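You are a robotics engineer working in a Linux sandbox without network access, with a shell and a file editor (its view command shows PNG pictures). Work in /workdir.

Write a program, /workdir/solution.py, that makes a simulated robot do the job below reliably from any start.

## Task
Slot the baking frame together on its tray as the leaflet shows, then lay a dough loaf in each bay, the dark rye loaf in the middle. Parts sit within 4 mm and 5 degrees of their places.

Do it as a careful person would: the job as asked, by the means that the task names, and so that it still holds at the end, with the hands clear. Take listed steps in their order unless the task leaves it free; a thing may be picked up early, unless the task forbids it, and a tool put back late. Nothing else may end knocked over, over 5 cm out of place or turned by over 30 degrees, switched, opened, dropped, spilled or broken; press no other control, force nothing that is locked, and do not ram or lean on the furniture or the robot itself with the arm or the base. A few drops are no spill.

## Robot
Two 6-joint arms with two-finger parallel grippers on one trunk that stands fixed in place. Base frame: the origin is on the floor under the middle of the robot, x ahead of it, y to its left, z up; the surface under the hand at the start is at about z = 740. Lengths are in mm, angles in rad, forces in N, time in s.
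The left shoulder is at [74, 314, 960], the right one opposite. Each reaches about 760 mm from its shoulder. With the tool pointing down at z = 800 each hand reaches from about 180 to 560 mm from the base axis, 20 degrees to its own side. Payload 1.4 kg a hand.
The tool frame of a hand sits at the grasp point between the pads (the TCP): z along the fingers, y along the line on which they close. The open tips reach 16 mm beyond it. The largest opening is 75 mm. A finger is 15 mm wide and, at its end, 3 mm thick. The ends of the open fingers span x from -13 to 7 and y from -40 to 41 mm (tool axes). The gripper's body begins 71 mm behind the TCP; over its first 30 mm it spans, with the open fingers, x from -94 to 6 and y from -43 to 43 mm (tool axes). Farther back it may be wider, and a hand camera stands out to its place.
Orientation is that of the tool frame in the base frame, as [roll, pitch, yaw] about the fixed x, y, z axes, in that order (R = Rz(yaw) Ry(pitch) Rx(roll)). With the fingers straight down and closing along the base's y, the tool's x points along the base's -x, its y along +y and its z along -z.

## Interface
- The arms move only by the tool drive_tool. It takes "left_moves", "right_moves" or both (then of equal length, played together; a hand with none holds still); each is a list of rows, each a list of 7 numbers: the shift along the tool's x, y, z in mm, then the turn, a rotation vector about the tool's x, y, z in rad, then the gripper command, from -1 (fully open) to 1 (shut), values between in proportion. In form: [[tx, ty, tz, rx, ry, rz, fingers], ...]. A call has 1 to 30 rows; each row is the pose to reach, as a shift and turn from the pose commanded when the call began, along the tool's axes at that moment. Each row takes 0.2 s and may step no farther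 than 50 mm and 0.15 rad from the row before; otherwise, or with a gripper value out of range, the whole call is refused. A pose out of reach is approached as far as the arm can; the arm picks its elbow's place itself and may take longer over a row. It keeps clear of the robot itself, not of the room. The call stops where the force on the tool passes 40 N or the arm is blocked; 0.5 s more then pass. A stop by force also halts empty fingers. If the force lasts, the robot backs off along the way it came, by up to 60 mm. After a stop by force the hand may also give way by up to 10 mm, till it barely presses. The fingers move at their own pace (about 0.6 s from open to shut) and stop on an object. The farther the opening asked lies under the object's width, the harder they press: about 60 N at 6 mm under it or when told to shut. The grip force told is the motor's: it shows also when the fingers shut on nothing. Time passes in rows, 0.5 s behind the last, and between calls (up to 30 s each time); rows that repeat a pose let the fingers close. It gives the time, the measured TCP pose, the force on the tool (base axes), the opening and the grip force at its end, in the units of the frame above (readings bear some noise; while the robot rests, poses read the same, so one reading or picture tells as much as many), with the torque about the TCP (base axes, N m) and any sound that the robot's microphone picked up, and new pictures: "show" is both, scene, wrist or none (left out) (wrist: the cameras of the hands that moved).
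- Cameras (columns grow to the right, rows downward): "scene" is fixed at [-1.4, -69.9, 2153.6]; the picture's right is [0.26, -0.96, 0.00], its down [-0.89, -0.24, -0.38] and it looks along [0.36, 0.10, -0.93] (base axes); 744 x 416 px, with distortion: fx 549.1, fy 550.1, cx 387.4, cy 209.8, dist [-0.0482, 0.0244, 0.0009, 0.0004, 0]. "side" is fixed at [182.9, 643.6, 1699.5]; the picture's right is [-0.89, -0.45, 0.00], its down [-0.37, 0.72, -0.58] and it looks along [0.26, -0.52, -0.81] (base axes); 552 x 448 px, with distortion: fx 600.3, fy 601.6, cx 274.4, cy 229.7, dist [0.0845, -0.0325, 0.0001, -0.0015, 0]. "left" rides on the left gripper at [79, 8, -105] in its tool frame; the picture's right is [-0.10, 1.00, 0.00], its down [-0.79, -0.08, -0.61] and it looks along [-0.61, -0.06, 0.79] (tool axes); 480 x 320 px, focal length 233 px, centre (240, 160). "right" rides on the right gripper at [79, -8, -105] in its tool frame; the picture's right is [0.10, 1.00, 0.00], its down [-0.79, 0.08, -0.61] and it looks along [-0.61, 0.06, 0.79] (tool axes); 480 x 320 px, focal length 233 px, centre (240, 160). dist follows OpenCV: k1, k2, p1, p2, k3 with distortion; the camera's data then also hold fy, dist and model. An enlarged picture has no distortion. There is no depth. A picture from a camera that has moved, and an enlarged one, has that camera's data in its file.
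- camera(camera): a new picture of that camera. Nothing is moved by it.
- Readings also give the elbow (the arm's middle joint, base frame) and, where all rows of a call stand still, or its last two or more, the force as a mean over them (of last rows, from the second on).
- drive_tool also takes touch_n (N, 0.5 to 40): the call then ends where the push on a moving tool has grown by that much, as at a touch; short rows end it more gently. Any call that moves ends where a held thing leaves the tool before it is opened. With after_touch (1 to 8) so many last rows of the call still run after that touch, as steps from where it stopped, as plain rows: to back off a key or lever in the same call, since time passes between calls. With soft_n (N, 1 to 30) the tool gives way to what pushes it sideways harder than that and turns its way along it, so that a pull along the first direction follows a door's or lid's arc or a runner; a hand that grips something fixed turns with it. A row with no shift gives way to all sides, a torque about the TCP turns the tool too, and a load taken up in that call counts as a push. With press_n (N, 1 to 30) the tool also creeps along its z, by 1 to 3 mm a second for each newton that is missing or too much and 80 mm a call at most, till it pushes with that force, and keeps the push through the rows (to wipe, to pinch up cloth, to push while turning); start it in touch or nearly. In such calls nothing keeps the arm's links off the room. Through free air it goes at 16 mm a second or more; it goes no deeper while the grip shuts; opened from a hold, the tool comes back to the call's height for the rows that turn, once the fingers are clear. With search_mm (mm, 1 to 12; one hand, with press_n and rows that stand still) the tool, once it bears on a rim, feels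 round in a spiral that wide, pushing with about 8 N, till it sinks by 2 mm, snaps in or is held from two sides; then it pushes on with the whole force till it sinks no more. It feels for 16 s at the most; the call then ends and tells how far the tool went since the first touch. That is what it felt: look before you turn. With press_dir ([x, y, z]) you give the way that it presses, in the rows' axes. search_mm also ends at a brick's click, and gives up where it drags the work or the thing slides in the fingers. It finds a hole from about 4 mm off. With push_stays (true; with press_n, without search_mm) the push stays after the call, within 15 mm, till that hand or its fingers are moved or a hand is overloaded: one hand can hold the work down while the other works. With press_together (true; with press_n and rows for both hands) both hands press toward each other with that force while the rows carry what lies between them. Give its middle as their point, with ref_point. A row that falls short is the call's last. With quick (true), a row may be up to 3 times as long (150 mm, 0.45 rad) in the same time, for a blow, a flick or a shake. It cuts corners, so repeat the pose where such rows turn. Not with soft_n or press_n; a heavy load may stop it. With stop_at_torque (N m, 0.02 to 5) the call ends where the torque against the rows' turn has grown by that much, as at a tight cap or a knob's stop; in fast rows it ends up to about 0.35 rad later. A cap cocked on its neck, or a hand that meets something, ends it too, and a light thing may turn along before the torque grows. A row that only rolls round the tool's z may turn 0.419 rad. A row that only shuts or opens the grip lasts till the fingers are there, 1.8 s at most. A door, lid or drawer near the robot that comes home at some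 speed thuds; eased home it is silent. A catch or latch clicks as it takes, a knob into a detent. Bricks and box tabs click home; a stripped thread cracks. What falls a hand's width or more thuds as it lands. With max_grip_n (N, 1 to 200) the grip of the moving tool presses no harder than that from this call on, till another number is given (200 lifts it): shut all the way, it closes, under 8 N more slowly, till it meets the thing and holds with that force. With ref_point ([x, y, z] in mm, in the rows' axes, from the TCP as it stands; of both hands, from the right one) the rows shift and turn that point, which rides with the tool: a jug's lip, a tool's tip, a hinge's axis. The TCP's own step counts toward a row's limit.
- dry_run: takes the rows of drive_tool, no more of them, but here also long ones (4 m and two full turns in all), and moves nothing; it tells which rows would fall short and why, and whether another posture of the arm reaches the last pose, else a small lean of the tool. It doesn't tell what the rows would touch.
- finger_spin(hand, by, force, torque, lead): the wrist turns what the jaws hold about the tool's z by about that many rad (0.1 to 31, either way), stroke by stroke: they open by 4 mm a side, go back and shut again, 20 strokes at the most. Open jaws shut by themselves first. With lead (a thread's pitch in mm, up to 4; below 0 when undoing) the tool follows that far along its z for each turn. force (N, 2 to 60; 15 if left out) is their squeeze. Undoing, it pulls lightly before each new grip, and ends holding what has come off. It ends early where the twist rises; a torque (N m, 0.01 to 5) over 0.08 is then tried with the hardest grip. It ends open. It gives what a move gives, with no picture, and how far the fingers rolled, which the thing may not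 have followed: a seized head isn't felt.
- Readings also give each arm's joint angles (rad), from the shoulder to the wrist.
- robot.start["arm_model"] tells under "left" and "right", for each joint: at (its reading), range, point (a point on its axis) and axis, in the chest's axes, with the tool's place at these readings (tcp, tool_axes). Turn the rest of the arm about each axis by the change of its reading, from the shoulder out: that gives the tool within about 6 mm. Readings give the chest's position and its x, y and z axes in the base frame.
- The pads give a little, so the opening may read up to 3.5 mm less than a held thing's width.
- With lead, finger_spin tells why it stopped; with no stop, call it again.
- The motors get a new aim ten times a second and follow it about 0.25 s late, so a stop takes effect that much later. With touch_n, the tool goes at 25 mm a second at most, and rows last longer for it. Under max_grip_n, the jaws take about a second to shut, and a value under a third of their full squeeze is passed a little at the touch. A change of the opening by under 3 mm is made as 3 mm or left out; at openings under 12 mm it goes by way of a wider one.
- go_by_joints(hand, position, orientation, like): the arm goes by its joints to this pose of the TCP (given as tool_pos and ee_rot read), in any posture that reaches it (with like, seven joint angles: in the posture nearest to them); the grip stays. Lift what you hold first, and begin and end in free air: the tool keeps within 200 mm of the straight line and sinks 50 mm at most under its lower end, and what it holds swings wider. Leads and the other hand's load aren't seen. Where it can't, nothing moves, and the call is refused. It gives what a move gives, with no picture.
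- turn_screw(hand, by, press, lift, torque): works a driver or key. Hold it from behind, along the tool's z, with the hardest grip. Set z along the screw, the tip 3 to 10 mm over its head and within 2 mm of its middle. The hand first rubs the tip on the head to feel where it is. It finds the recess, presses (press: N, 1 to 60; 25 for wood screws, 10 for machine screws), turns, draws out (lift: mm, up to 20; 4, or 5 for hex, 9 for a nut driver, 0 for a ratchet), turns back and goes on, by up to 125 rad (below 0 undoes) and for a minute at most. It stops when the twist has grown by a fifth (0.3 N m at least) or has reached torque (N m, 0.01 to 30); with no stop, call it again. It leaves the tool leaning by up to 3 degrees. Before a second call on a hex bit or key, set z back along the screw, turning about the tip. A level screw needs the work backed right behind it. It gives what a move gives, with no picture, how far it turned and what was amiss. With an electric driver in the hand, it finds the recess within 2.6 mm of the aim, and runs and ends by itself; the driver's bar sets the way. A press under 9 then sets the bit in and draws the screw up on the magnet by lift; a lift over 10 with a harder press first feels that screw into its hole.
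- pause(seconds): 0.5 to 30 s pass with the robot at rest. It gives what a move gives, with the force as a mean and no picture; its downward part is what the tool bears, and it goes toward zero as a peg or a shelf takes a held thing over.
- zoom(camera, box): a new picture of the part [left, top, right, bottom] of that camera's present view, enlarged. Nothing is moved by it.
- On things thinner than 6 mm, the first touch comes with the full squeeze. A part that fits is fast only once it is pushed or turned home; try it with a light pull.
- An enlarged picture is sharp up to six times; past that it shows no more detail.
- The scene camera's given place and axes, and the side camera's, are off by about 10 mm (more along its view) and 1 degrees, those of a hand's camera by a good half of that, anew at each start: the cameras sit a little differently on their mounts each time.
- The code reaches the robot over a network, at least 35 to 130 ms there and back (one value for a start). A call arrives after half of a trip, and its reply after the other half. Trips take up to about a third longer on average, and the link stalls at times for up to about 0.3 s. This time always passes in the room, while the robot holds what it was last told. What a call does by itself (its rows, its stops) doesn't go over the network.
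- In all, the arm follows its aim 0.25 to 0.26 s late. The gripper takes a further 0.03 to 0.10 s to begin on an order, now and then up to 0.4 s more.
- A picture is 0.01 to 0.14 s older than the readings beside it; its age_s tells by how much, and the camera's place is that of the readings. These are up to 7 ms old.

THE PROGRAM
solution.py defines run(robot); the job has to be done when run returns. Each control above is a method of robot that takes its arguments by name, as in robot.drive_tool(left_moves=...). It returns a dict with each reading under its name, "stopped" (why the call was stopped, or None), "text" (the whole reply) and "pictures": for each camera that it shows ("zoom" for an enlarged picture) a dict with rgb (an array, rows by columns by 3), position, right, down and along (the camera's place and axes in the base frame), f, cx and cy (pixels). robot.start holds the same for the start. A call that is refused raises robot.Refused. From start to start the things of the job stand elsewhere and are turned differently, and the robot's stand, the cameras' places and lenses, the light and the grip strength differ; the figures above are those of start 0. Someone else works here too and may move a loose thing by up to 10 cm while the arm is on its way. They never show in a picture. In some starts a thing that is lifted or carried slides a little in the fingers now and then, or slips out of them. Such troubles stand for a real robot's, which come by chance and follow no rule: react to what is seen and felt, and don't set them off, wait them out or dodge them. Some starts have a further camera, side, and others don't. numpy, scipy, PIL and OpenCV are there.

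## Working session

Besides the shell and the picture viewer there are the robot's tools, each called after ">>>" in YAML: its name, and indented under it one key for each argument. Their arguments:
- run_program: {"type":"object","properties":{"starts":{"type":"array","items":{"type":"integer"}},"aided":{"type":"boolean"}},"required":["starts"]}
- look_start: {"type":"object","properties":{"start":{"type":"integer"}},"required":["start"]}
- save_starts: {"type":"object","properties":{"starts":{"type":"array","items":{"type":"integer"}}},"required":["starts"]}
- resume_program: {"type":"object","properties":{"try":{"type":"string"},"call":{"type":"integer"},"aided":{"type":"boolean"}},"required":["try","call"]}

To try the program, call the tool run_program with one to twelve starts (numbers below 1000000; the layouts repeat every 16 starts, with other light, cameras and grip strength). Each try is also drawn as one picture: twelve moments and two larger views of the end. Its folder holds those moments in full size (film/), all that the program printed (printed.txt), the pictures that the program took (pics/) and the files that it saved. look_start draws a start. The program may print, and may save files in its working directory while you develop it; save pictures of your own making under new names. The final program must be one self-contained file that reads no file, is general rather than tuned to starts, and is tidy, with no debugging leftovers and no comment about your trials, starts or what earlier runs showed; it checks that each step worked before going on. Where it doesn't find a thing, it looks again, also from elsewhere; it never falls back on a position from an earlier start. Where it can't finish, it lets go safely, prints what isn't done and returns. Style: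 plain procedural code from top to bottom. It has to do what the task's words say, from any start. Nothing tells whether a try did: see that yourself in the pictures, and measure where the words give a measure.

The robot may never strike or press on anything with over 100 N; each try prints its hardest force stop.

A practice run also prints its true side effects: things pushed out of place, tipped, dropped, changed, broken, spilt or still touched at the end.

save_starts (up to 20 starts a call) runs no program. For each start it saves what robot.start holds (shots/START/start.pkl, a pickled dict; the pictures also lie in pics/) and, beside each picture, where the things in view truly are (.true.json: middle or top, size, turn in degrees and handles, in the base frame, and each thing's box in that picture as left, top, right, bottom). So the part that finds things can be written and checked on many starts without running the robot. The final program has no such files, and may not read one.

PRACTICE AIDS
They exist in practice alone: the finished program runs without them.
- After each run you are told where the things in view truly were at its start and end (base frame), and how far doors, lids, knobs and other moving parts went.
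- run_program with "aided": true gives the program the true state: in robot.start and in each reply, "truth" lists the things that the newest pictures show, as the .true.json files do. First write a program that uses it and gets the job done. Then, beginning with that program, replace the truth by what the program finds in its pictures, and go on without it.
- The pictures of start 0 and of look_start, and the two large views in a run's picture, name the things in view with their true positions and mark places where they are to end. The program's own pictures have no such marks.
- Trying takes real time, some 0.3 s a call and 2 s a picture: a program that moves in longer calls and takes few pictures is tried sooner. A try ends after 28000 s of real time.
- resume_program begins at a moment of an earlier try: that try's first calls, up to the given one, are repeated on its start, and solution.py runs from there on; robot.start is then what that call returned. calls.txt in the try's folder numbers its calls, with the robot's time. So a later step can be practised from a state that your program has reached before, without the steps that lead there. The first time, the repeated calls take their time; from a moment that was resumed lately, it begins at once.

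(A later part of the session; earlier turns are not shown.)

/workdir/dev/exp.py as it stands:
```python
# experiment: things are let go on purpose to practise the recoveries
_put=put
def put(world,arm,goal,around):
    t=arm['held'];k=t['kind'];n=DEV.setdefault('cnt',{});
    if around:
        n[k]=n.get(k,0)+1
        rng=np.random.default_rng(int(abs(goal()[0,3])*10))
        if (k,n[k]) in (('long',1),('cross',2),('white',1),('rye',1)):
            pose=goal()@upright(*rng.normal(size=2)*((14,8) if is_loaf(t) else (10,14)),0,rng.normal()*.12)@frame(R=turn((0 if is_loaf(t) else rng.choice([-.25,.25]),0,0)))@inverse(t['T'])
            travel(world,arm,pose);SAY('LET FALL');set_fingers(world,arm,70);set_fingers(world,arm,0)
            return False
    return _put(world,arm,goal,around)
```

```bash
cd /workdir; python - <<'E'
import pickle
d=pickle.load(open('runs/017_start43/dry.pkl','rb'));print(type(d),len(d));print([x for x in d if 'body' in str(x)][0])
E
tail -22 runs/017_start43/solution.py
```

```text
<class 'tuple'> 2
[(0, -72.60766253570914, 801.4212063581225, -0.1811767805850354, -0.7359515098007503, 0.3132702392002724, "right hand would fall short: row 17, 18, 19, 20, 21, 22, 23, 24, 25, 26, 27, 28, 29, 30 (row 17: the arm would meet the robot's body; short by 6.0 mm and 0.0 rad; no clear posture reaches the last pose from here)"), (1, -390.4693307266734, 846.8958297285693, -0.21395653413040305, -0.2879187572543906, 0.4350724237877682, "right hand would fall short: row 16, 17, 18, 19, 20, 21, 22, 23, 24, 25, 26, 27, 28, 29, 30 (row 16: the arm would meet the robot's body; short by 7.0 mm and 0.0 rad; no clear posture reaches the last pose from here)"), (2, -36.82928917569356, 765.36969752297, 2.186472402103951, -0.7214522609903553, 0.0, "right hand would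 fall short: row 1, 2, 3, 4, 5, 6, 7, 8, 9, 10, 11, 12, 13, 14, 15, 16, 17, 18, 19, 20, 21, 22, 23, 24, 25, 26, 27, 28, 29, 30 (row 1: the arm would meet the robot's body; short by 39.0 mm and 0.262 rad; no clear posture reaches the last pose from here)"), (3, -478.92132552769294, 881.5291545172347, -0.5712236815267258, -0.49524489304322294, -0.0, 'every row is in reach'), (4, -194.3360657709074, 781.7782423274411, 1.6448108026115278, -0.19988891516188745, 0.11538511148125385, "right hand would fall short: row 6, 7, 8, 9, 10, 11, 12, 13, 14, 15, 16, 17, 18, 19, 20, 21, 22, 23, 24, 25, 26, 27, 28, 29, 30 (row 6: the arm would meet the robot's body; short by 5.0 mm and 0.0 rad; no clear posture reaches the last pose from here)"), (5, -453.958693488574, 899.6233413315435, 0.26358714367483715, -0.1672893131914095, 0.1504592762678163, 'every row is in reach'), (6, -62.31065388581197, 817.504392237179, 0.09177986456499254, -0.13673491083503053, 0.0, "right hand would fall short: row 17, 18, 19, 20, 21, 22, 23, 24, 25, 26, 27, 28, 29, 30 (row 17: the arm would meet the robot's body; short by 7.0 mm and 0.0 rad; no clear posture reaches the last pose from here)"), (7, -462.7709749329253, 830.5877734422916, 0.09002688526310054, 0.04393698856281225, -0.0, "right hand would fall short: row 17, 18, 19, 20, 21, 22, 23, 24, 25, 26, 27, 28, 29, 30 (row 17: the arm would meet the robot's body; short by 7.0 mm and 0.0 rad; no clear posture reaches the last pose from here)"), (8, -85.69403385404782, 808.4523677952521, 1.4234700875791206, -0.46277545831893674, -0.10838099947183877, "right hand would fall short: row 6, 7, 8, 9, 10, 11, 12, 13, 14, 15, 16, 17, 18, 19, 20, 21, 22, 23, 24, 25, 26, 27, 28, 29, 30 (row 6: the arm would meet the robot's body; short by 5.0 mm and 0.0 rad; no clear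 posture reaches the last pose from here)"), (9, -393.16707775942496, 795.6662751270063, -0.4159444250965194, -0.6785869579549729, 0.3326441476533978, "right hand would fall short: row 16, 17, 18, 19, 20, 21, 22, 23, 24, 25, 26, 27, 28, 29, 30 (row 16: the arm would meet the robot's body; short by 5.0 mm and 0.0 rad; no clear posture reaches the last pose from here)"), (10, -42.58033850226332, 797.3148748040485, 2.241804269351041, -0.7002171704155848, -0.0, "right hand would fall short: row 1, 2, 3, 4, 5, 6, 7, 8, 9, 10, 11, 12, 13, 14, 15, 16, 17, 18, 19, 20, 21, 22, 23, 24, 25, 26, 27, 28, 29, 30 (row 1: the arm would meet the robot's body; short by 57.0 mm and 0.384 rad; no clear posture reaches the last pose from here)"), (11, -481.9664639726193, 825.7958144976537, -0.08698388645414101, -0.5539541223553147, -0.0, "right hand would fall short: row 22, 23, 24, 25, 26, 27, 28, 29, 30 (row 22: the arm would meet the robot's body; short by 6.0 mm and 0.0 rad; no clear posture reaches the last pose from here; it does with the tool turned by [0.175, 0.175, -0.105] rad about the base axes)"), (12, -119.08963203569436, 791.7992610087495, -0.03681616770454649, -0.25671747191117694, -0.2013038671810774, "right hand would fall short: row 17, 18, 19, 20, 21, 22, 23, 24, 25, 26, 27, 28, 29, 30 (row 17: the arm would meet the robot's body; short by 4.0 mm and 0.0 rad; no clear posture reaches the last pose from here)"), (13, -419.36061464523686, 791.9345849357088, 0.19001490996234582, -0.43965635699189576, -0.3945047204297705, "right hand would fall short: row 18, 19, 20, 21, 22, 23, 24, 25, 26, 27, 28, 29, 30 (row 18: the arm would meet the robot's body; short by 6.0 mm and 0.0 rad; no clear posture reaches the last pose from here)"), (14, -74.17836969205815, 890.1658646641621, 0.9770937486757734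, 0.0614019196371266, -0.0, 'every row is in reach'), (15, -448.9725650181109, 848.728816022076, 0.2906833599471159, 0.05660212369710049, -0.0, "right hand would fall short: row 15, 16, 17, 18, 19, 20, 21, 22, 23, 24, 25, 26, 27, 28, 29, 30 (row 15: the arm would meet the robot's body; short by 4.0 mm and 0.0 rad; no clear posture reaches the last pose from here)"), (16, -48.45423093834171, 832.1520638908286, 1.2350052645706342, -0.0820821543932636, -0.08534415064432921, "right hand would fall short: row 9, 10, 11, 12, 13, 14, 15, 16, 17, 18, 19, 20, 21, 22, 23, 24, 25, 26, 27, 28, 29, 30 (row 9: the arm would meet the robot's body; short by 7.0 mm and 0.0 rad; no clear posture reaches the last pose from here)"), (17, -411.8619713853525, 861.0042885286163, 0.1709134045654186, -0.6523072617112305, 0.2290151170763094, "right hand would fall short: row 16, 17, 18, 19, 20, 21, 22, 23, 24, 25, 26, 27, 28, 29, 30 (row 16: the arm would meet the robot's body; short by 6.0 mm and 0.0 rad; no clear posture reaches the last pose from here)"), (18, -14.515214275088027, 895.6700356398272, -0.2573517156004291, -0.015905923291260615, 0.0, 'every row is in reach'), (19, -385.1347784466844, 785.0831416513872, 0.2479947462636145, 0.006445222362442493, 0.0, "right hand would fall short: row 15, 16, 17, 18, 19, 20, 21, 22, 23, 24, 25, 26, 27, 28, 29, 30 (row 15: the arm would meet the robot's body; short by 7.0 mm and 0.0 rad; no clear posture reaches the last pose from here)"), (20, -104.00241523843357, 796.370344151306, 2.025453678283093, 0.03500063581594903, -0.23386972770770742, "right hand would fall short: row 1, 2, 3, 4, 5, 6, 7, 8, 9, 10, 11, 12, 13, 14, 15, 16, 17, 18, 19, 20, 21, 22, 23, 24, 25, 26, 27, 28, 29, 30 (row 1: the arm would meet the robot's body; short by 33.0 mm and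 0.227 rad; no clear posture reaches the last pose from here)"), (21, -435.32787108533756, 824.7716319115617, 0.16893290036419462, -0.7155658954898305, 0.23200619565656078, "right hand would fall short: row 15, 16, 17, 18, 19, 20, 21, 22, 23, 24, 25, 26, 27, 28, 29, 30 (row 15: the arm would meet the robot's body; short by 6.0 mm and 0.0 rad; no clear posture reaches the last pose from here)"), (22, -77.12535061020067, 768.8293242903253, 1.785737341197547, -0.7364070299049639, 0.0, "right hand would fall short: row 4, 5, 6, 7, 8, 9, 10, 11, 12, 13, 14, 15, 16, 17, 18, 19, 20, 21, 22, 23, 24, 25, 26, 27, 28, 29, 30 (row 4: the arm would meet the robot's body; short by 7.0 mm and 0.0 rad; no clear posture reaches the last pose from here)"), (23, -438.4689532085506, 890.4290698075959, -1.4744432562242582, -0.034880312329474306, -0.0, "right hand would fall short: row 30 (row 30: the arm would meet the robot's body; short by 8.0 mm and 0.0 rad; no clear posture reaches the last pose from here; it does with the tool turned by [-0.017, 0.262, 0.017] rad about the base axes)"), (24, -131.13800423917496, 823.0903288129575, 2.5015800342738035, -0.27210293410581154, -0.24113540682906776, "right hand would fall short: row 1, 2, 3, 4, 5, 6, 7, 8, 9, 10, 11, 12, 13, 14, 15, 16, 17, 18, 19, 20, 21, 22, 23, 24, 25, 26, 27, 28, 29, 30 (row 1: the arm would meet the robot's body; short by 60.0 mm and 0.593 rad; no clear posture reaches the last pose from here)"), (25, -470.9989143086786, 884.8959732889892, -1.1708480860070838, -0.644128500040009, -0.2116692429924224, 'right hand would fall short: row 1, 2, 3, 4, 5 (row 1: joint 4 at its end (1 is at the shoulder); short by 7.0 mm and 0.105 rad; another posture of the arm reaches the last pose)'), (26, -82.77538703745344, 839.8022177933912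, 2.0481612501470554, -0.2735954407947421, -0.0, "right hand would fall short: row 5, 6, 7, 8, 9, 10, 11, 12, 13, 14, 15, 16, 17, 18, 19, 20, 21, 22, 23, 24, 25, 26, 27, 28, 29, 30 (row 5: the arm would meet the robot's body; short by 7.0 mm and 0.0 rad; no clear posture reaches the last pose from here)"), (27, -450.45243887829287, 875.4463310810729, -0.40963772140246846, 0.06521599629282582, -0.0, "right hand would fall short: row 22, 23, 28 (row 22: the arm would meet the robot's body; short by 7.0 mm and 0.0 rad; no clear posture reaches the last pose from here; it does with the tool turned by [0.244, 0.105, 0.017] rad about the base axes)"), (28, -89.47769789574255, 845.1797672177777, 2.160044503997674, -0.6263474925414481, -0.09348966325187336, "right hand would fall short: row 1, 2, 3, 4, 5, 6, 7, 8, 9, 10, 11, 12, 13, 14, 15, 16, 17, 18, 19, 20, 21, 22, 23, 24, 25, 26, 27, 28, 29, 30 (row 1: the arm would meet the robot's body; short by 41.0 mm and 0.314 rad; no clear posture reaches the last pose from here)"), (29, -390.8049246005244, 770.8140299567076, -0.03685806765514621, -0.39692356823445907, 0.32980398527810273, "right hand would fall short: row 19, 20, 21, 22, 23, 24, 25, 26, 27, 28, 29, 30 (row 19: the arm would meet the robot's body; short by 6.0 mm and 0.0 rad; no clear posture reaches the last pose from here)"), (30, -198.0090878385416, 814.2812312973665, -0.07197289221964434, -0.19527761011385736, -0.0, "right hand would fall short: row 17, 18, 19, 20, 21, 22, 23, 24, 25, 26, 27, 28, 29, 30 (row 17: the arm would meet the robot's body; short by 6.0 mm and 0.0 rad; no clear posture reaches the last pose from here)"), (31, -415.6817515208256, 892.4131926371823, -1.3590475057036293, -0.01493844890934204, -0.0, "right hand would fall short: row 24, 25, 26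, 27, 28, 29, 30 (row 24: the arm would meet the robot's body; short by 6.0 mm and 0.0 rad; no clear posture reaches the last pose from here; it does with the tool turned by [0.14, 0.227, 0.0] rad about the base axes)"), (32, -123.84589833782212, 823.0194982591079, 1.1176636858170463, 0.07999297364563784, 0.27569118810182835, "right hand would fall short: row 11, 12, 13, 14, 15, 16, 17, 18, 19, 20, 21, 22, 23, 24, 25, 26, 27, 28, 29, 30 (row 11: the arm would meet the robot's body; short by 6.0 mm and 0.0 rad; no clear posture reaches the last pose from here)"), (33, -462.93711647368866, 801.427966042608, 0.03992838795970388, -0.0008889031729636399, 0.010706505543645273, "right hand would fall short: row 17, 18, 19, 20, 21, 22, 23, 24, 25, 26, 27, 28, 29, 30 (row 17: the arm would meet the robot's body; short by 4.0 mm and 0.0 rad; no clear posture reaches the last pose from here)"), (34, -131.14085380753494, 899.313842001724, 0.6162362815663305, -0.5946944779124219, 0.0, 'right hand would fall short: row 1, 2 (row 1: joint 4 at its end (1 is at the shoulder); short by 8.0 mm and 0.035 rad; another posture of the arm reaches the last pose)'), (35, -402.51975222664953, 855.1650697521325, 0.22098590037810872, 0.036857390632255904, 0.0, "right hand would fall short: row 16, 17, 18, 19, 20, 21, 22, 23, 24, 25, 26, 27, 28, 29, 30 (row 16: the arm would meet the robot's body; short by 6.0 mm and 0.0 rad; no clear posture reaches the last pose from here)"), (36, -27.85971809046447, 798.3648099434845, 0.10961501501299165, -0.1804474280823044, 0.21461853665475272, "right hand would fall short: row 16, 17, 18, 19, 20, 21, 22, 23, 24, 25, 26, 27, 28, 29, 30 (row 16: the arm would meet the robot's body; short by 4.0 mm and 0.0 rad; no clear posture reaches the last pose from here)"),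 (37, -479.95364854612734, 818.4002318691582, 0.12948595581050415, -0.2728093475823105, 0.07833591492627268, "right hand would fall short: row 18, 19, 20, 21, 22, 23, 24, 25, 26, 27, 28, 29, 30 (row 18: the arm would meet the robot's body; short by 3.0 mm and 0.0 rad; no clear posture reaches the last pose from here; it does with the tool turned by [0.506, 0.07, -0.14] rad about the base axes)"), (38, -161.1740454218413, 836.0130035634131, 1.2179607094452676, -0.6744047057906688, 0.0, "right hand would fall short: row 11, 12, 13, 14, 15, 16, 17, 18, 19, 20, 21, 22, 23, 24, 25, 26, 27, 28, 29, 30 (row 11: the arm would meet the robot's body; short by 7.0 mm and 0.0 rad; no clear posture reaches the last pose from here)"), (39, -431.4325279453071, 765.8651991596819, -0.1319665176717617, 0.08152585676412383, 0.0, "right hand would fall short: row 17, 18, 19, 20, 21, 22, 23, 24, 25, 26, 27, 28, 29, 30 (row 17: the arm would meet the robot's body; short by 8.0 mm and 0.0 rad; no clear posture reaches the last pose from here)"), (40, -136.063672743467, 790.313541623251, 1.650327238358921, -0.5841587113117157, 0.07768789251785924, "right hand would fall short: row 5, 6, 7, 8, 9, 10, 11, 12, 13, 14, 15, 16, 17, 18, 19, 20, 21, 22, 23, 24, 25, 26, 27, 28, 29, 30 (row 5: the arm would meet the robot's body; short by 6.0 mm and 0.0 rad; no clear posture reaches the last pose from here)"), (41, -427.73129883444494, 894.9271175717914, -1.4626959954932341, -0.3250230998901743, 0.24409747928264824, 'every row is in reach'), (42, -164.55465190506823, 817.3890087909101, -0.11760305448058314, -0.1330012657905898, -0.0, "right hand would fall short: row 17, 18, 19, 20, 21, 22, 23, 24, 25, 26, 27, 28, 29, 30 (row 17: the arm would meet the robot's body; short by 8.0 mm and 0.0 rad; no clear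 posture reaches the last pose from here)"), (43, -452.58899499704387, 882.9255552012988, -0.7026293601749782, 0.025728643594752798, 0.0, 'every row is in reach'), (44, -16.935207977646826, 782.1994062216023, -0.08666757454116711, -0.6902226844661646, 0.3688542943473193, "right hand would fall short: row 18, 19, 20, 21, 22, 23, 24, 25, 26, 27, 28, 29, 30 (row 18: the arm would meet the robot's body; short by 7.0 mm and 0.0 rad; no clear posture reaches the last pose from here)"), (45, -423.9116024783068, 832.0371786628451, -1.2892675092266876, -0.1773265779318174, -0.18198261215420197, "right hand would fall short: row 10, 11, 12, 13, 14, 15, 16, 17, 18, 19, 20, 21, 22, 23, 24, 25, 26, 27, 28, 29, 30 (row 10: the arm would meet the robot's body; short by 4.0 mm and 0.0 rad; no clear posture reaches the last pose from here)"), (46, -57.82402734681102, 827.1479693970889, 1.1716625955791287, -0.07878412740911023, -0.0, "right hand would fall short: row 9, 10, 11, 12, 13, 14, 15, 16, 17, 18, 19, 20, 21, 22, 23, 24, 25, 26, 27, 28, 29, 30 (row 9: the arm would meet the robot's body; short by 4.0 mm and 0.0 rad; no clear posture reaches the last pose from here)"), (47, -430.54897960117967, 791.6267178849423, -0.06454017155422043, -0.3344808692901291, 0.0, "right hand would fall short: row 19, 20, 21, 22, 23, 24, 25, 26, 27, 28, 29, 30 (row 19: the arm would meet the robot's body; short by 7.0 mm and 0.0 rad; no clear posture reaches the last pose from here)"), (48, -163.41133506485625, 895.0075839167761, 2.022659406164966, -0.3409285779110217, 0.3135340641796355, 'every row is in reach< truncated 47502 characters >.1172702848082, 0.40661802486052406, -0.04849367555817019, -0.0, "right hand would fall short: row 16, 17, 18, 19, 20, 21, 22, 23, 24, 25, 26, 27, 28, 29, 30 (row 16: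 the arm would meet the robot's body; short by 3.0 mm and 0.0 rad; no clear posture reaches the last pose from here)"), (211, -398.54526498071834, 800.8415050947541, 0.18968521315894704, -0.6549212555589586, 0.0, "right hand would fall short: row 16, 17, 18, 19, 20, 21, 22, 23, 24, 25, 26, 27, 28, 29, 30 (row 16: the arm would meet the robot's body; short by 5.0 mm and 0.0 rad; no clear posture reaches the last pose from here)"), (212, -195.96270939805612, 796.903289578104, 2.224604582499561, -0.4524107501604059, 0.4324794930587861, "right hand would fall short: row 1, 2, 3, 4, 5, 6, 7, 8, 9, 10, 11, 12, 13, 14, 15, 16, 17, 18, 19, 20, 21, 22, 23, 24, 25, 26, 27, 28, 29, 30 (row 1: the arm would meet the robot's body; short by 5.0 mm and 0.07 rad; no clear posture reaches the last pose from here)"), (213, -388.46995992525717, 873.0259978806232, -0.8473996464728502, -0.020471772079419193, -0.042895663071180645, "right hand would fall short: row 14, 15, 16, 17, 18, 19, 20, 21, 22, 23, 24, 25, 26, 27, 28, 29, 30 (row 14: the arm would meet the robot's body; short by 4.0 mm and 0.0 rad; no clear posture reaches the last pose from here)"), (214, -174.76556098287443, 880.0143798040891, 2.067115442823498, -0.6347693756155413, 0.0, 'every row is in reach'), (215, -437.72443362754984, 865.3847523991437, -1.0904655604806472, -0.5668577387515978, 0.0, "right hand would fall short: row 16, 17, 18, 19, 20, 21, 22, 23, 24, 25, 26, 27, 28, 29, 30 (row 16: the arm would meet the robot's body; short by 8.0 mm and 0.0 rad; no clear posture reaches the last pose from here)"), (216, -79.95724038828055, 784.940237857168, 0.7610232501299494, -0.01981955451175732, -0.031716418285853476, "right hand would fall short: row 13, 14, 15, 16, 17, 18, 19, 20, 21, 22, 23, 24, 25, 26, 27, 28, 29, 30 (row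 13: the arm would meet the robot's body; short by 4.0 mm and 0.0 rad; no clear posture reaches the last pose from here)"), (217, -459.5776525265128, 811.0287717593442, -0.03317601575546125, -0.3638458265911786, 0.4483535027347262, 'every row is in reach'), (218, -137.5599698196853, 867.1248444378265, 0.5285459288029901, -0.09733701832055486, -0.0, "right hand would fall short: row 17, 18, 19, 20, 21, 22, 23, 24, 25, 26, 27, 28, 29, 30 (row 17: the arm would meet the robot's body; short by 8.0 mm and 0.0 rad; no clear posture reaches the last pose from here)"), (219, -484.42148221261, 799.9996823814864, 0.05317473279972851, -0.47587638010539607, -0.0, 'every row is in reach'), (220, -178.59109599105224, 841.5015686126553, -0.021615851564188104, -0.629638012850345, 0.3009723951910761, "right hand would fall short: row 16, 17, 18, 19, 20, 21, 22, 23, 24, 25, 26, 27, 28, 29, 30 (row 16: the arm would meet the robot's body; short by 3.0 mm and 0.0 rad; no clear posture reaches the last pose from here)"), (221, -470.7307656508866, 773.2692509973498, -0.45653272755297425, -0.6254748673824221, -0.44718327625620047, 'every row is in reach'), (222, -33.88953669423691, 818.6196808288116, 2.209877720608039, -0.1175732521550441, -0.0, "right hand would fall short: row 4, 5, 6, 7, 8, 9, 10, 11, 12, 13, 14, 15, 16, 17, 18, 19, 20, 21, 22, 23, 24, 25, 26, 27, 28, 29, 30 (row 4: the arm would meet the robot's body; short by 7.0 mm and 0.0 rad; no clear posture reaches the last pose from here)"), (223, -489.82264449368085, 788.1332290749414, -0.6602976875123645, -0.44591408136329114, 0.0, 'every row is in reach'), (224, -106.15183138928484, 839.8912095599161, 0.8236115089264651, -0.10833471238975445, 0.188939791286174, "right hand would fall short: row 16, 17, 18, 19, 20, 21, 22, 23, 24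, 25, 26, 27, 28, 29, 30 (row 16: the arm would meet the robot's body; short by 8.0 mm and 0.0 rad; no clear posture reaches the last pose from here)"), (225, -417.7073199109732, 869.1652424343224, -0.8426483554374993, -0.6487770349462021, 0.31793344414825486, "right hand would fall short: row 16, 17, 18, 19, 20, 21, 22, 23, 24, 25, 26, 27, 28, 29, 30 (row 16: the arm would meet the robot's body; short by 7.0 mm and 0.0 rad; no clear posture reaches the last pose from here)"), (226, -130.8955028877853, 858.3879531676218, 2.566551137186245, -0.15350252487193272, 0.0, "right hand would fall short: row 14, 15, 16, 17, 18, 19, 20, 21, 22, 23, 24, 25, 26, 27, 28, 29, 30 (row 14: the arm would meet the robot's body; short by 7.0 mm and 0.0 rad; no clear posture reaches the last pose from here)"), (227, -498.39740616386143, 846.5018584302118, -1.4150868848424503, -0.008371063799225698, 0.0, 'every row is in reach'), (228, -193.16928449286343, 782.9902822998026, 2.115007001933247, -0.16614653705882576, 0.4816577765860093, "right hand would fall short: row 7, 8, 9, 10, 11, 12, 13, 14, 15, 16, 17, 18, 19, 20, 21, 22, 23, 24, 25, 26, 27, 28, 29, 30 (row 7: the arm would meet the robot's body; short by 8.0 mm and 0.0 rad; no clear posture reaches the last pose from here)"), (229, -409.2188966177078, 845.2156600608166, -0.5754378179575386, -0.7416127442486118, 0.2838147042162945, "right hand would fall short: row 15, 16, 17, 18, 19, 20, 21, 22, 23, 24, 25, 26, 27, 28, 29, 30 (row 15: the arm would meet the robot's body; short by 4.0 mm and 0.0 rad; no clear posture reaches the last pose from here)"), (230, -123.19964271846248, 779.3981819345389, 1.2858209116269477, -0.4355316709050126, 0.0, "right hand would fall short: row 13, 14, 15, 16, 17, 18, 19, 20, 21, 22, 23, 24, 25, 26, 27,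 28, 29, 30 (row 13: the arm would meet the robot's body; short by 5.0 mm and 0.0 rad; no clear posture reaches the last pose from here)"), (231, -497.99934479333115, 787.2717750626413, -0.5743212333447194, -0.23157869620962102, -0.0, 'every row is in reach'), (232, -72.72442491101165, 878.5648550295599, 0.5316725151446007, -0.30686883815582083, 0.4061192749231478, "right hand would fall short: row 20, 21, 22, 23, 24, 25, 26, 27, 28, 29, 30 (row 20: the arm would meet the robot's body; short by 6.0 mm and 0.0 rad; no clear posture reaches the last pose from here; it does with the tool turned by [-0.401, -0.314, 0.14] rad about the base axes)"), (233, -415.644837770508, 792.9075142743931, 0.2363360824971572, -0.4592362126319767, 0.32420244082892946, "right hand would fall short: row 17, 18, 19, 20, 21, 22, 23, 24, 25, 26, 27, 28, 29, 30 (row 17: the arm would meet the robot's body; short by 6.0 mm and 0.0 rad; no clear posture reaches the last pose from here)"), (234, -109.49650485530135, 871.6186208974718, 2.3706757549791724, 0.01731483382486987, 0.0, "right hand would fall short: row 16, 17, 18, 19, 20, 21, 22, 23, 24, 25, 26, 27, 28, 29, 30 (row 16: the arm would meet the robot's body; short by 5.0 mm and 0.0 rad; no clear posture reaches the last pose from here)"), (235, -461.2433202919876, 888.205004702613, -1.3086544292250473, -0.5288342698707231, 0.0, 'every row is in reach'), (236, -50.363775951610165, 771.795398231398, 0.47970609886435106, -0.43632176838919245, 0.34724652436091974, "right hand would fall short: row 18, 19, 20, 21, 22, 23, 24, 25, 26, 27, 28, 29, 30 (row 18: the arm would meet the robot's body; short by 5.0 mm and 0.0 rad; no clear posture reaches the last pose from here)"), (237, -499.7699170966676, 885.1494033191766, -0.9640119389102407, -0.22591247931858371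, 0.4357607872283482, 'every row is in reach'), (238, -187.68029102052145, 838.6092163533475, 0.344430726944213, -0.15308963688889088, 0.0, "right hand would fall short: row 17, 18, 19, 20, 21, 22, 23, 24, 25, 26, 27, 28, 29, 30 (row 17: the arm would meet the robot's body; short by 7.0 mm and 0.0 rad; no clear posture reaches the last pose from here)"), (239, -470.45006672953684, 881.085767121375, -1.2629144059902424, -0.34193857121186677, -0.0, 'every row is in reach'), (240, -138.49665855658736, 815.5071298716064, 1.7162740536177046, -0.4806773986790041, 0.029655325148382317, "right hand would fall short: row 8, 9, 10, 11, 12, 13, 14, 15, 16, 17, 18, 19, 20, 21, 22, 23, 24, 25, 26, 27, 28, 29, 30 (row 8: the arm would meet the robot's body; short by 7.0 mm and 0.0 rad; no clear posture reaches the last pose from here)"), (241, -421.84157442470973, 871.0742685129612, -1.0422769844896136, -0.7021029767986227, -0.2629479231257925, "right hand would fall short: row 16, 17, 18, 19, 20, 21, 22, 23, 24, 25, 26, 27, 28, 29, 30 (row 16: the arm would meet the robot's body; short by 6.0 mm and 0.0 rad; no clear posture reaches the last pose from here)"), (242, -90.8106045723313, 883.4864297981774, 1.60688011986067, -0.23381301110167219, -0.0, 'every row is in reach'), (243, -440.2355816964782, 809.6717427385746, -0.9399087893654897, 0.06547983867654084, -0.0, "right hand would fall short: row 20, 21, 22, 23, 24, 25, 26, 27, 28, 29, 30 (row 20: the arm would meet the robot's body; short by 4.0 mm and 0.0 rad; no clear posture reaches the last pose from here)"), (244, -182.32645644829867, 806.187036691304, 1.563825192633297, -0.5208327029342923, 0.20582086041996261, "right hand would fall short: row 12, 13, 14, 15, 16, 17, 18, 19, 20, 21, 22, 23, 24, 25, 26, 27, 28, 29, 30 (row 12: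 the arm would meet the robot's body; short by 6.0 mm and 0.0 rad; no clear posture reaches the last pose from here)"), (245, -416.5889756533925, 824.1562002684111, -0.014071343666797853, -0.4747839891984795, 0.12319379357057392, "right hand would fall short: row 16, 17, 18, 19, 20, 21, 22, 23, 24, 25, 26, 27, 28, 29, 30 (row 16: the arm would meet the robot's body; short by 3.0 mm and 0.0 rad; no clear posture reaches the last pose from here)"), (246, -91.99540551773539, 774.6787065606127, 0.7069547303076038, -0.2713322303885156, 0.0, "right hand would fall short: row 16, 17, 18, 19, 20, 21, 22, 23, 24, 25, 26, 27, 28, 29, 30 (row 16: the arm would meet the robot's body; short by 6.0 mm and 0.0 rad; no clear posture reaches the last pose from here)"), (247, -405.9618023753087, 829.9224444749475, -1.2267061021171077, -0.5205319004074082, -0.0, "right hand would fall short: row 15, 16, 17, 18, 19, 20, 21, 22, 23, 24, 25, 26, 27, 28, 29, 30 (row 15: the arm would meet the robot's body; short by 5.0 mm and 0.0 rad; no clear posture reaches the last pose from here)"), (248, -83.68383757770323, 822.2710806271288, 1.609773967123948, -0.29825684685045717, -0.0832158618114257, "right hand would fall short: row 11, 12, 13, 14, 15, 16, 17, 18, 19, 20, 21, 22, 23, 24, 25, 26, 27, 28, 29, 30 (row 11: the arm would meet the robot's body; short by 8.0 mm and 0.0 rad; no clear posture reaches the last pose from here)"), (249, -457.756883005142, 770.4840032803221, 0.26763743409981267, -0.6860823047865896, -0.47453391017279223, "right hand would fall short: row 21, 22, 23, 24, 25, 26, 27, 28, 29, 30 (row 21: the arm would meet the robot's body; short by 4.0 mm and 0.0 rad; no clear posture reaches the last pose from here)"), (250, -156.93941639878878, 783.3851433001049, 2.0038552276544572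, -0.6211147852084437, -0.0, "right hand would fall short: row 1, 2, 3, 4, 5, 6, 7, 8, 9, 10, 11, 12, 13, 14, 15, 16, 17, 18, 19, 20, 21, 22, 23, 24, 25, 26, 27, 28, 29, 30 (row 1: the arm would meet the robot's body; short by 3.0 mm and 0.035 rad; no clear posture reaches the last pose from here)"), (251, -498.4101942819783, 890.7618268403614, -0.9900232503274381, -0.033553349201643656, 0.0, 'every row is in reach'), (252, -54.50959583640383, 800.2001503242507, 1.1272218767360191, -0.08474585183684524, 0.1986461570509097, "right hand would fall short: row 15, 16, 17, 18, 19, 20, 21, 22, 23, 24, 25, 26, 27, 28, 29, 30 (row 15: the arm would meet the robot's body; short by 7.0 mm and 0.0 rad; no clear posture reaches the last pose from here)"), (253, -400.69139621230374, 838.5175227674431, -0.3507450502154681, -0.44128320955533906, -0.3085937127529018, "right hand would fall short: row 16, 17, 18, 19, 20, 21, 22, 23, 24, 25, 26, 27, 28, 29, 30 (row 16: the arm would meet the robot's body; short by 8.0 mm and 0.0 rad; no clear posture reaches the last pose from here)"), (254, -60.55194684521598, 765.3891160422634, 1.9732547297682455, -0.7438517626616409, 0.0, "right hand would fall short: row 2, 3, 4, 5, 6, 7, 8, 9, 10, 11, 12, 13, 14, 15, 16, 17, 18, 19, 20, 21, 22, 23, 24, 25, 26, 27, 28, 29, 30 (row 2: the arm would meet the robot's body; short by 6.0 mm and 0.0 rad; no clear posture reaches the last pose from here)"), (255, -428.6463379207192, 779.2441768078327, -0.4748156455800199, -0.10582999621765432, 0.0, "right hand would fall short: row 19, 20, 21, 22, 23, 24, 25, 26, 27, 28, 29, 30 (row 19: the arm would meet the robot's body; short by 5.0 mm and 0.0 rad; no clear posture reaches the last pose from here)"), (256, -65.44788987685232, 860.6706812152426, 0.29713865891786956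, 0.037624030451313906, -0.1724585509587776, "right hand would fall short: row 17, 18, 19, 20, 21, 22, 23, 24, 25, 26, 27, 28, 29, 30 (row 17: the arm would meet the robot's body; short by 6.0 mm and 0.0 rad; no clear posture reaches the last pose from here)"), (257, -429.95576526883644, 778.9296899224963, 0.2931695323743466, -0.19398005773897586, -0.03821436653181587, "right hand would fall short: row 18, 19, 20, 21, 22, 23, 24, 25, 26, 27, 28, 29, 30 (row 18: the arm would meet the robot's body; short by 8.0 mm and 0.0 rad; no clear posture reaches the last pose from here)"), (258, -86.77605074177073, 768.6704235095112, 0.396230973584401, 0.07848569809622297, -0.0, "right hand would fall short: row 14, 15, 16, 17, 18, 19, 20, 21, 22, 23, 24, 25, 26, 27, 28, 29, 30 (row 14: the arm would meet the robot's body; short by 4.0 mm and 0.0 rad; no clear posture reaches the last pose from here)"), (259, -482.99589271451674, 842.3654302576422, -0.1294529618518716, -0.025057813758411762, 0.0, 'every row is in reach')]

def park(world, arm):
    """Takes the arm aside, out of the other arm's way and of the fixed cameras' view."""
    side = SIDE[arm["hand"]]
    pose = tool_pose(170, side * 540, TABLE + 230, side * 40 * DEG)
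    if miss(arm, pose) > 40:
        travel(world, arm, pose)
def run(robot):
    import pickle
    rng=np.random.default_rng(0); out=[]
    T0=tool_pose(300,-400,900,-0.3)
    robot.go_by_joints(hand="right",position=T0[:3,3].tolist(),orientation=Rotation.from_matrix(T0[:3,:3]).as_euler("xyz").tolist())
    for k in range(260):
        if k==130: robot.drive_tool(right_moves=[[0,0,0,0,0,0,0.4]]*6)
        y=rng.uniform(-500,-380) if k%2 else rng.uniform(-200,0); z=rng.uniform(765,900)
        h=rng.uniform(-1.6,0.3) if k%2 else rng.uniform(-0.3,2.6); t=rng.uniform(-0.75,0.1); l=rng.uniform(-0.5,0.5)*(k%4<2)
        P=[tool_pose(250-5*i,y,z,h,t,l) for i in range(30)]
        try: r=robot.dry_run(right_moves=[[*step_between(T0,p).tolist(),-1 if k<130 else .4] for p in P])
        except robot.Refused as e: print(e); continue
        out.append((k,y,z,h,t,l,r["text"]))
        if k<1: print(list(r))
    pickle.dump((robot.start,out),open("dry.pkl","wb"))
```

```bash
cd /workdir && wc -l dev/p*.py && cat dev/build.sh
```

```text
  216 dev/p1.py
  245 dev/p2.py
  176 dev/p3.py
  247 dev/p4.py
  436 dev/p5.py
  194 dev/p6.py
  549 dev/p7.py
   12 dev/pc.py
 2075 total
cd /workdir; if [ "$1" = final ]; then cat dev/p[0-9].py | grep -v '#DEV' > solution.py; else cat dev/p[0-9].py dev/dbg.py > solution.py; fi; [ "$1" = exp ] && cat dev/exp.py >> solution.py; python -c "import solution" && wc -l solution.py
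```

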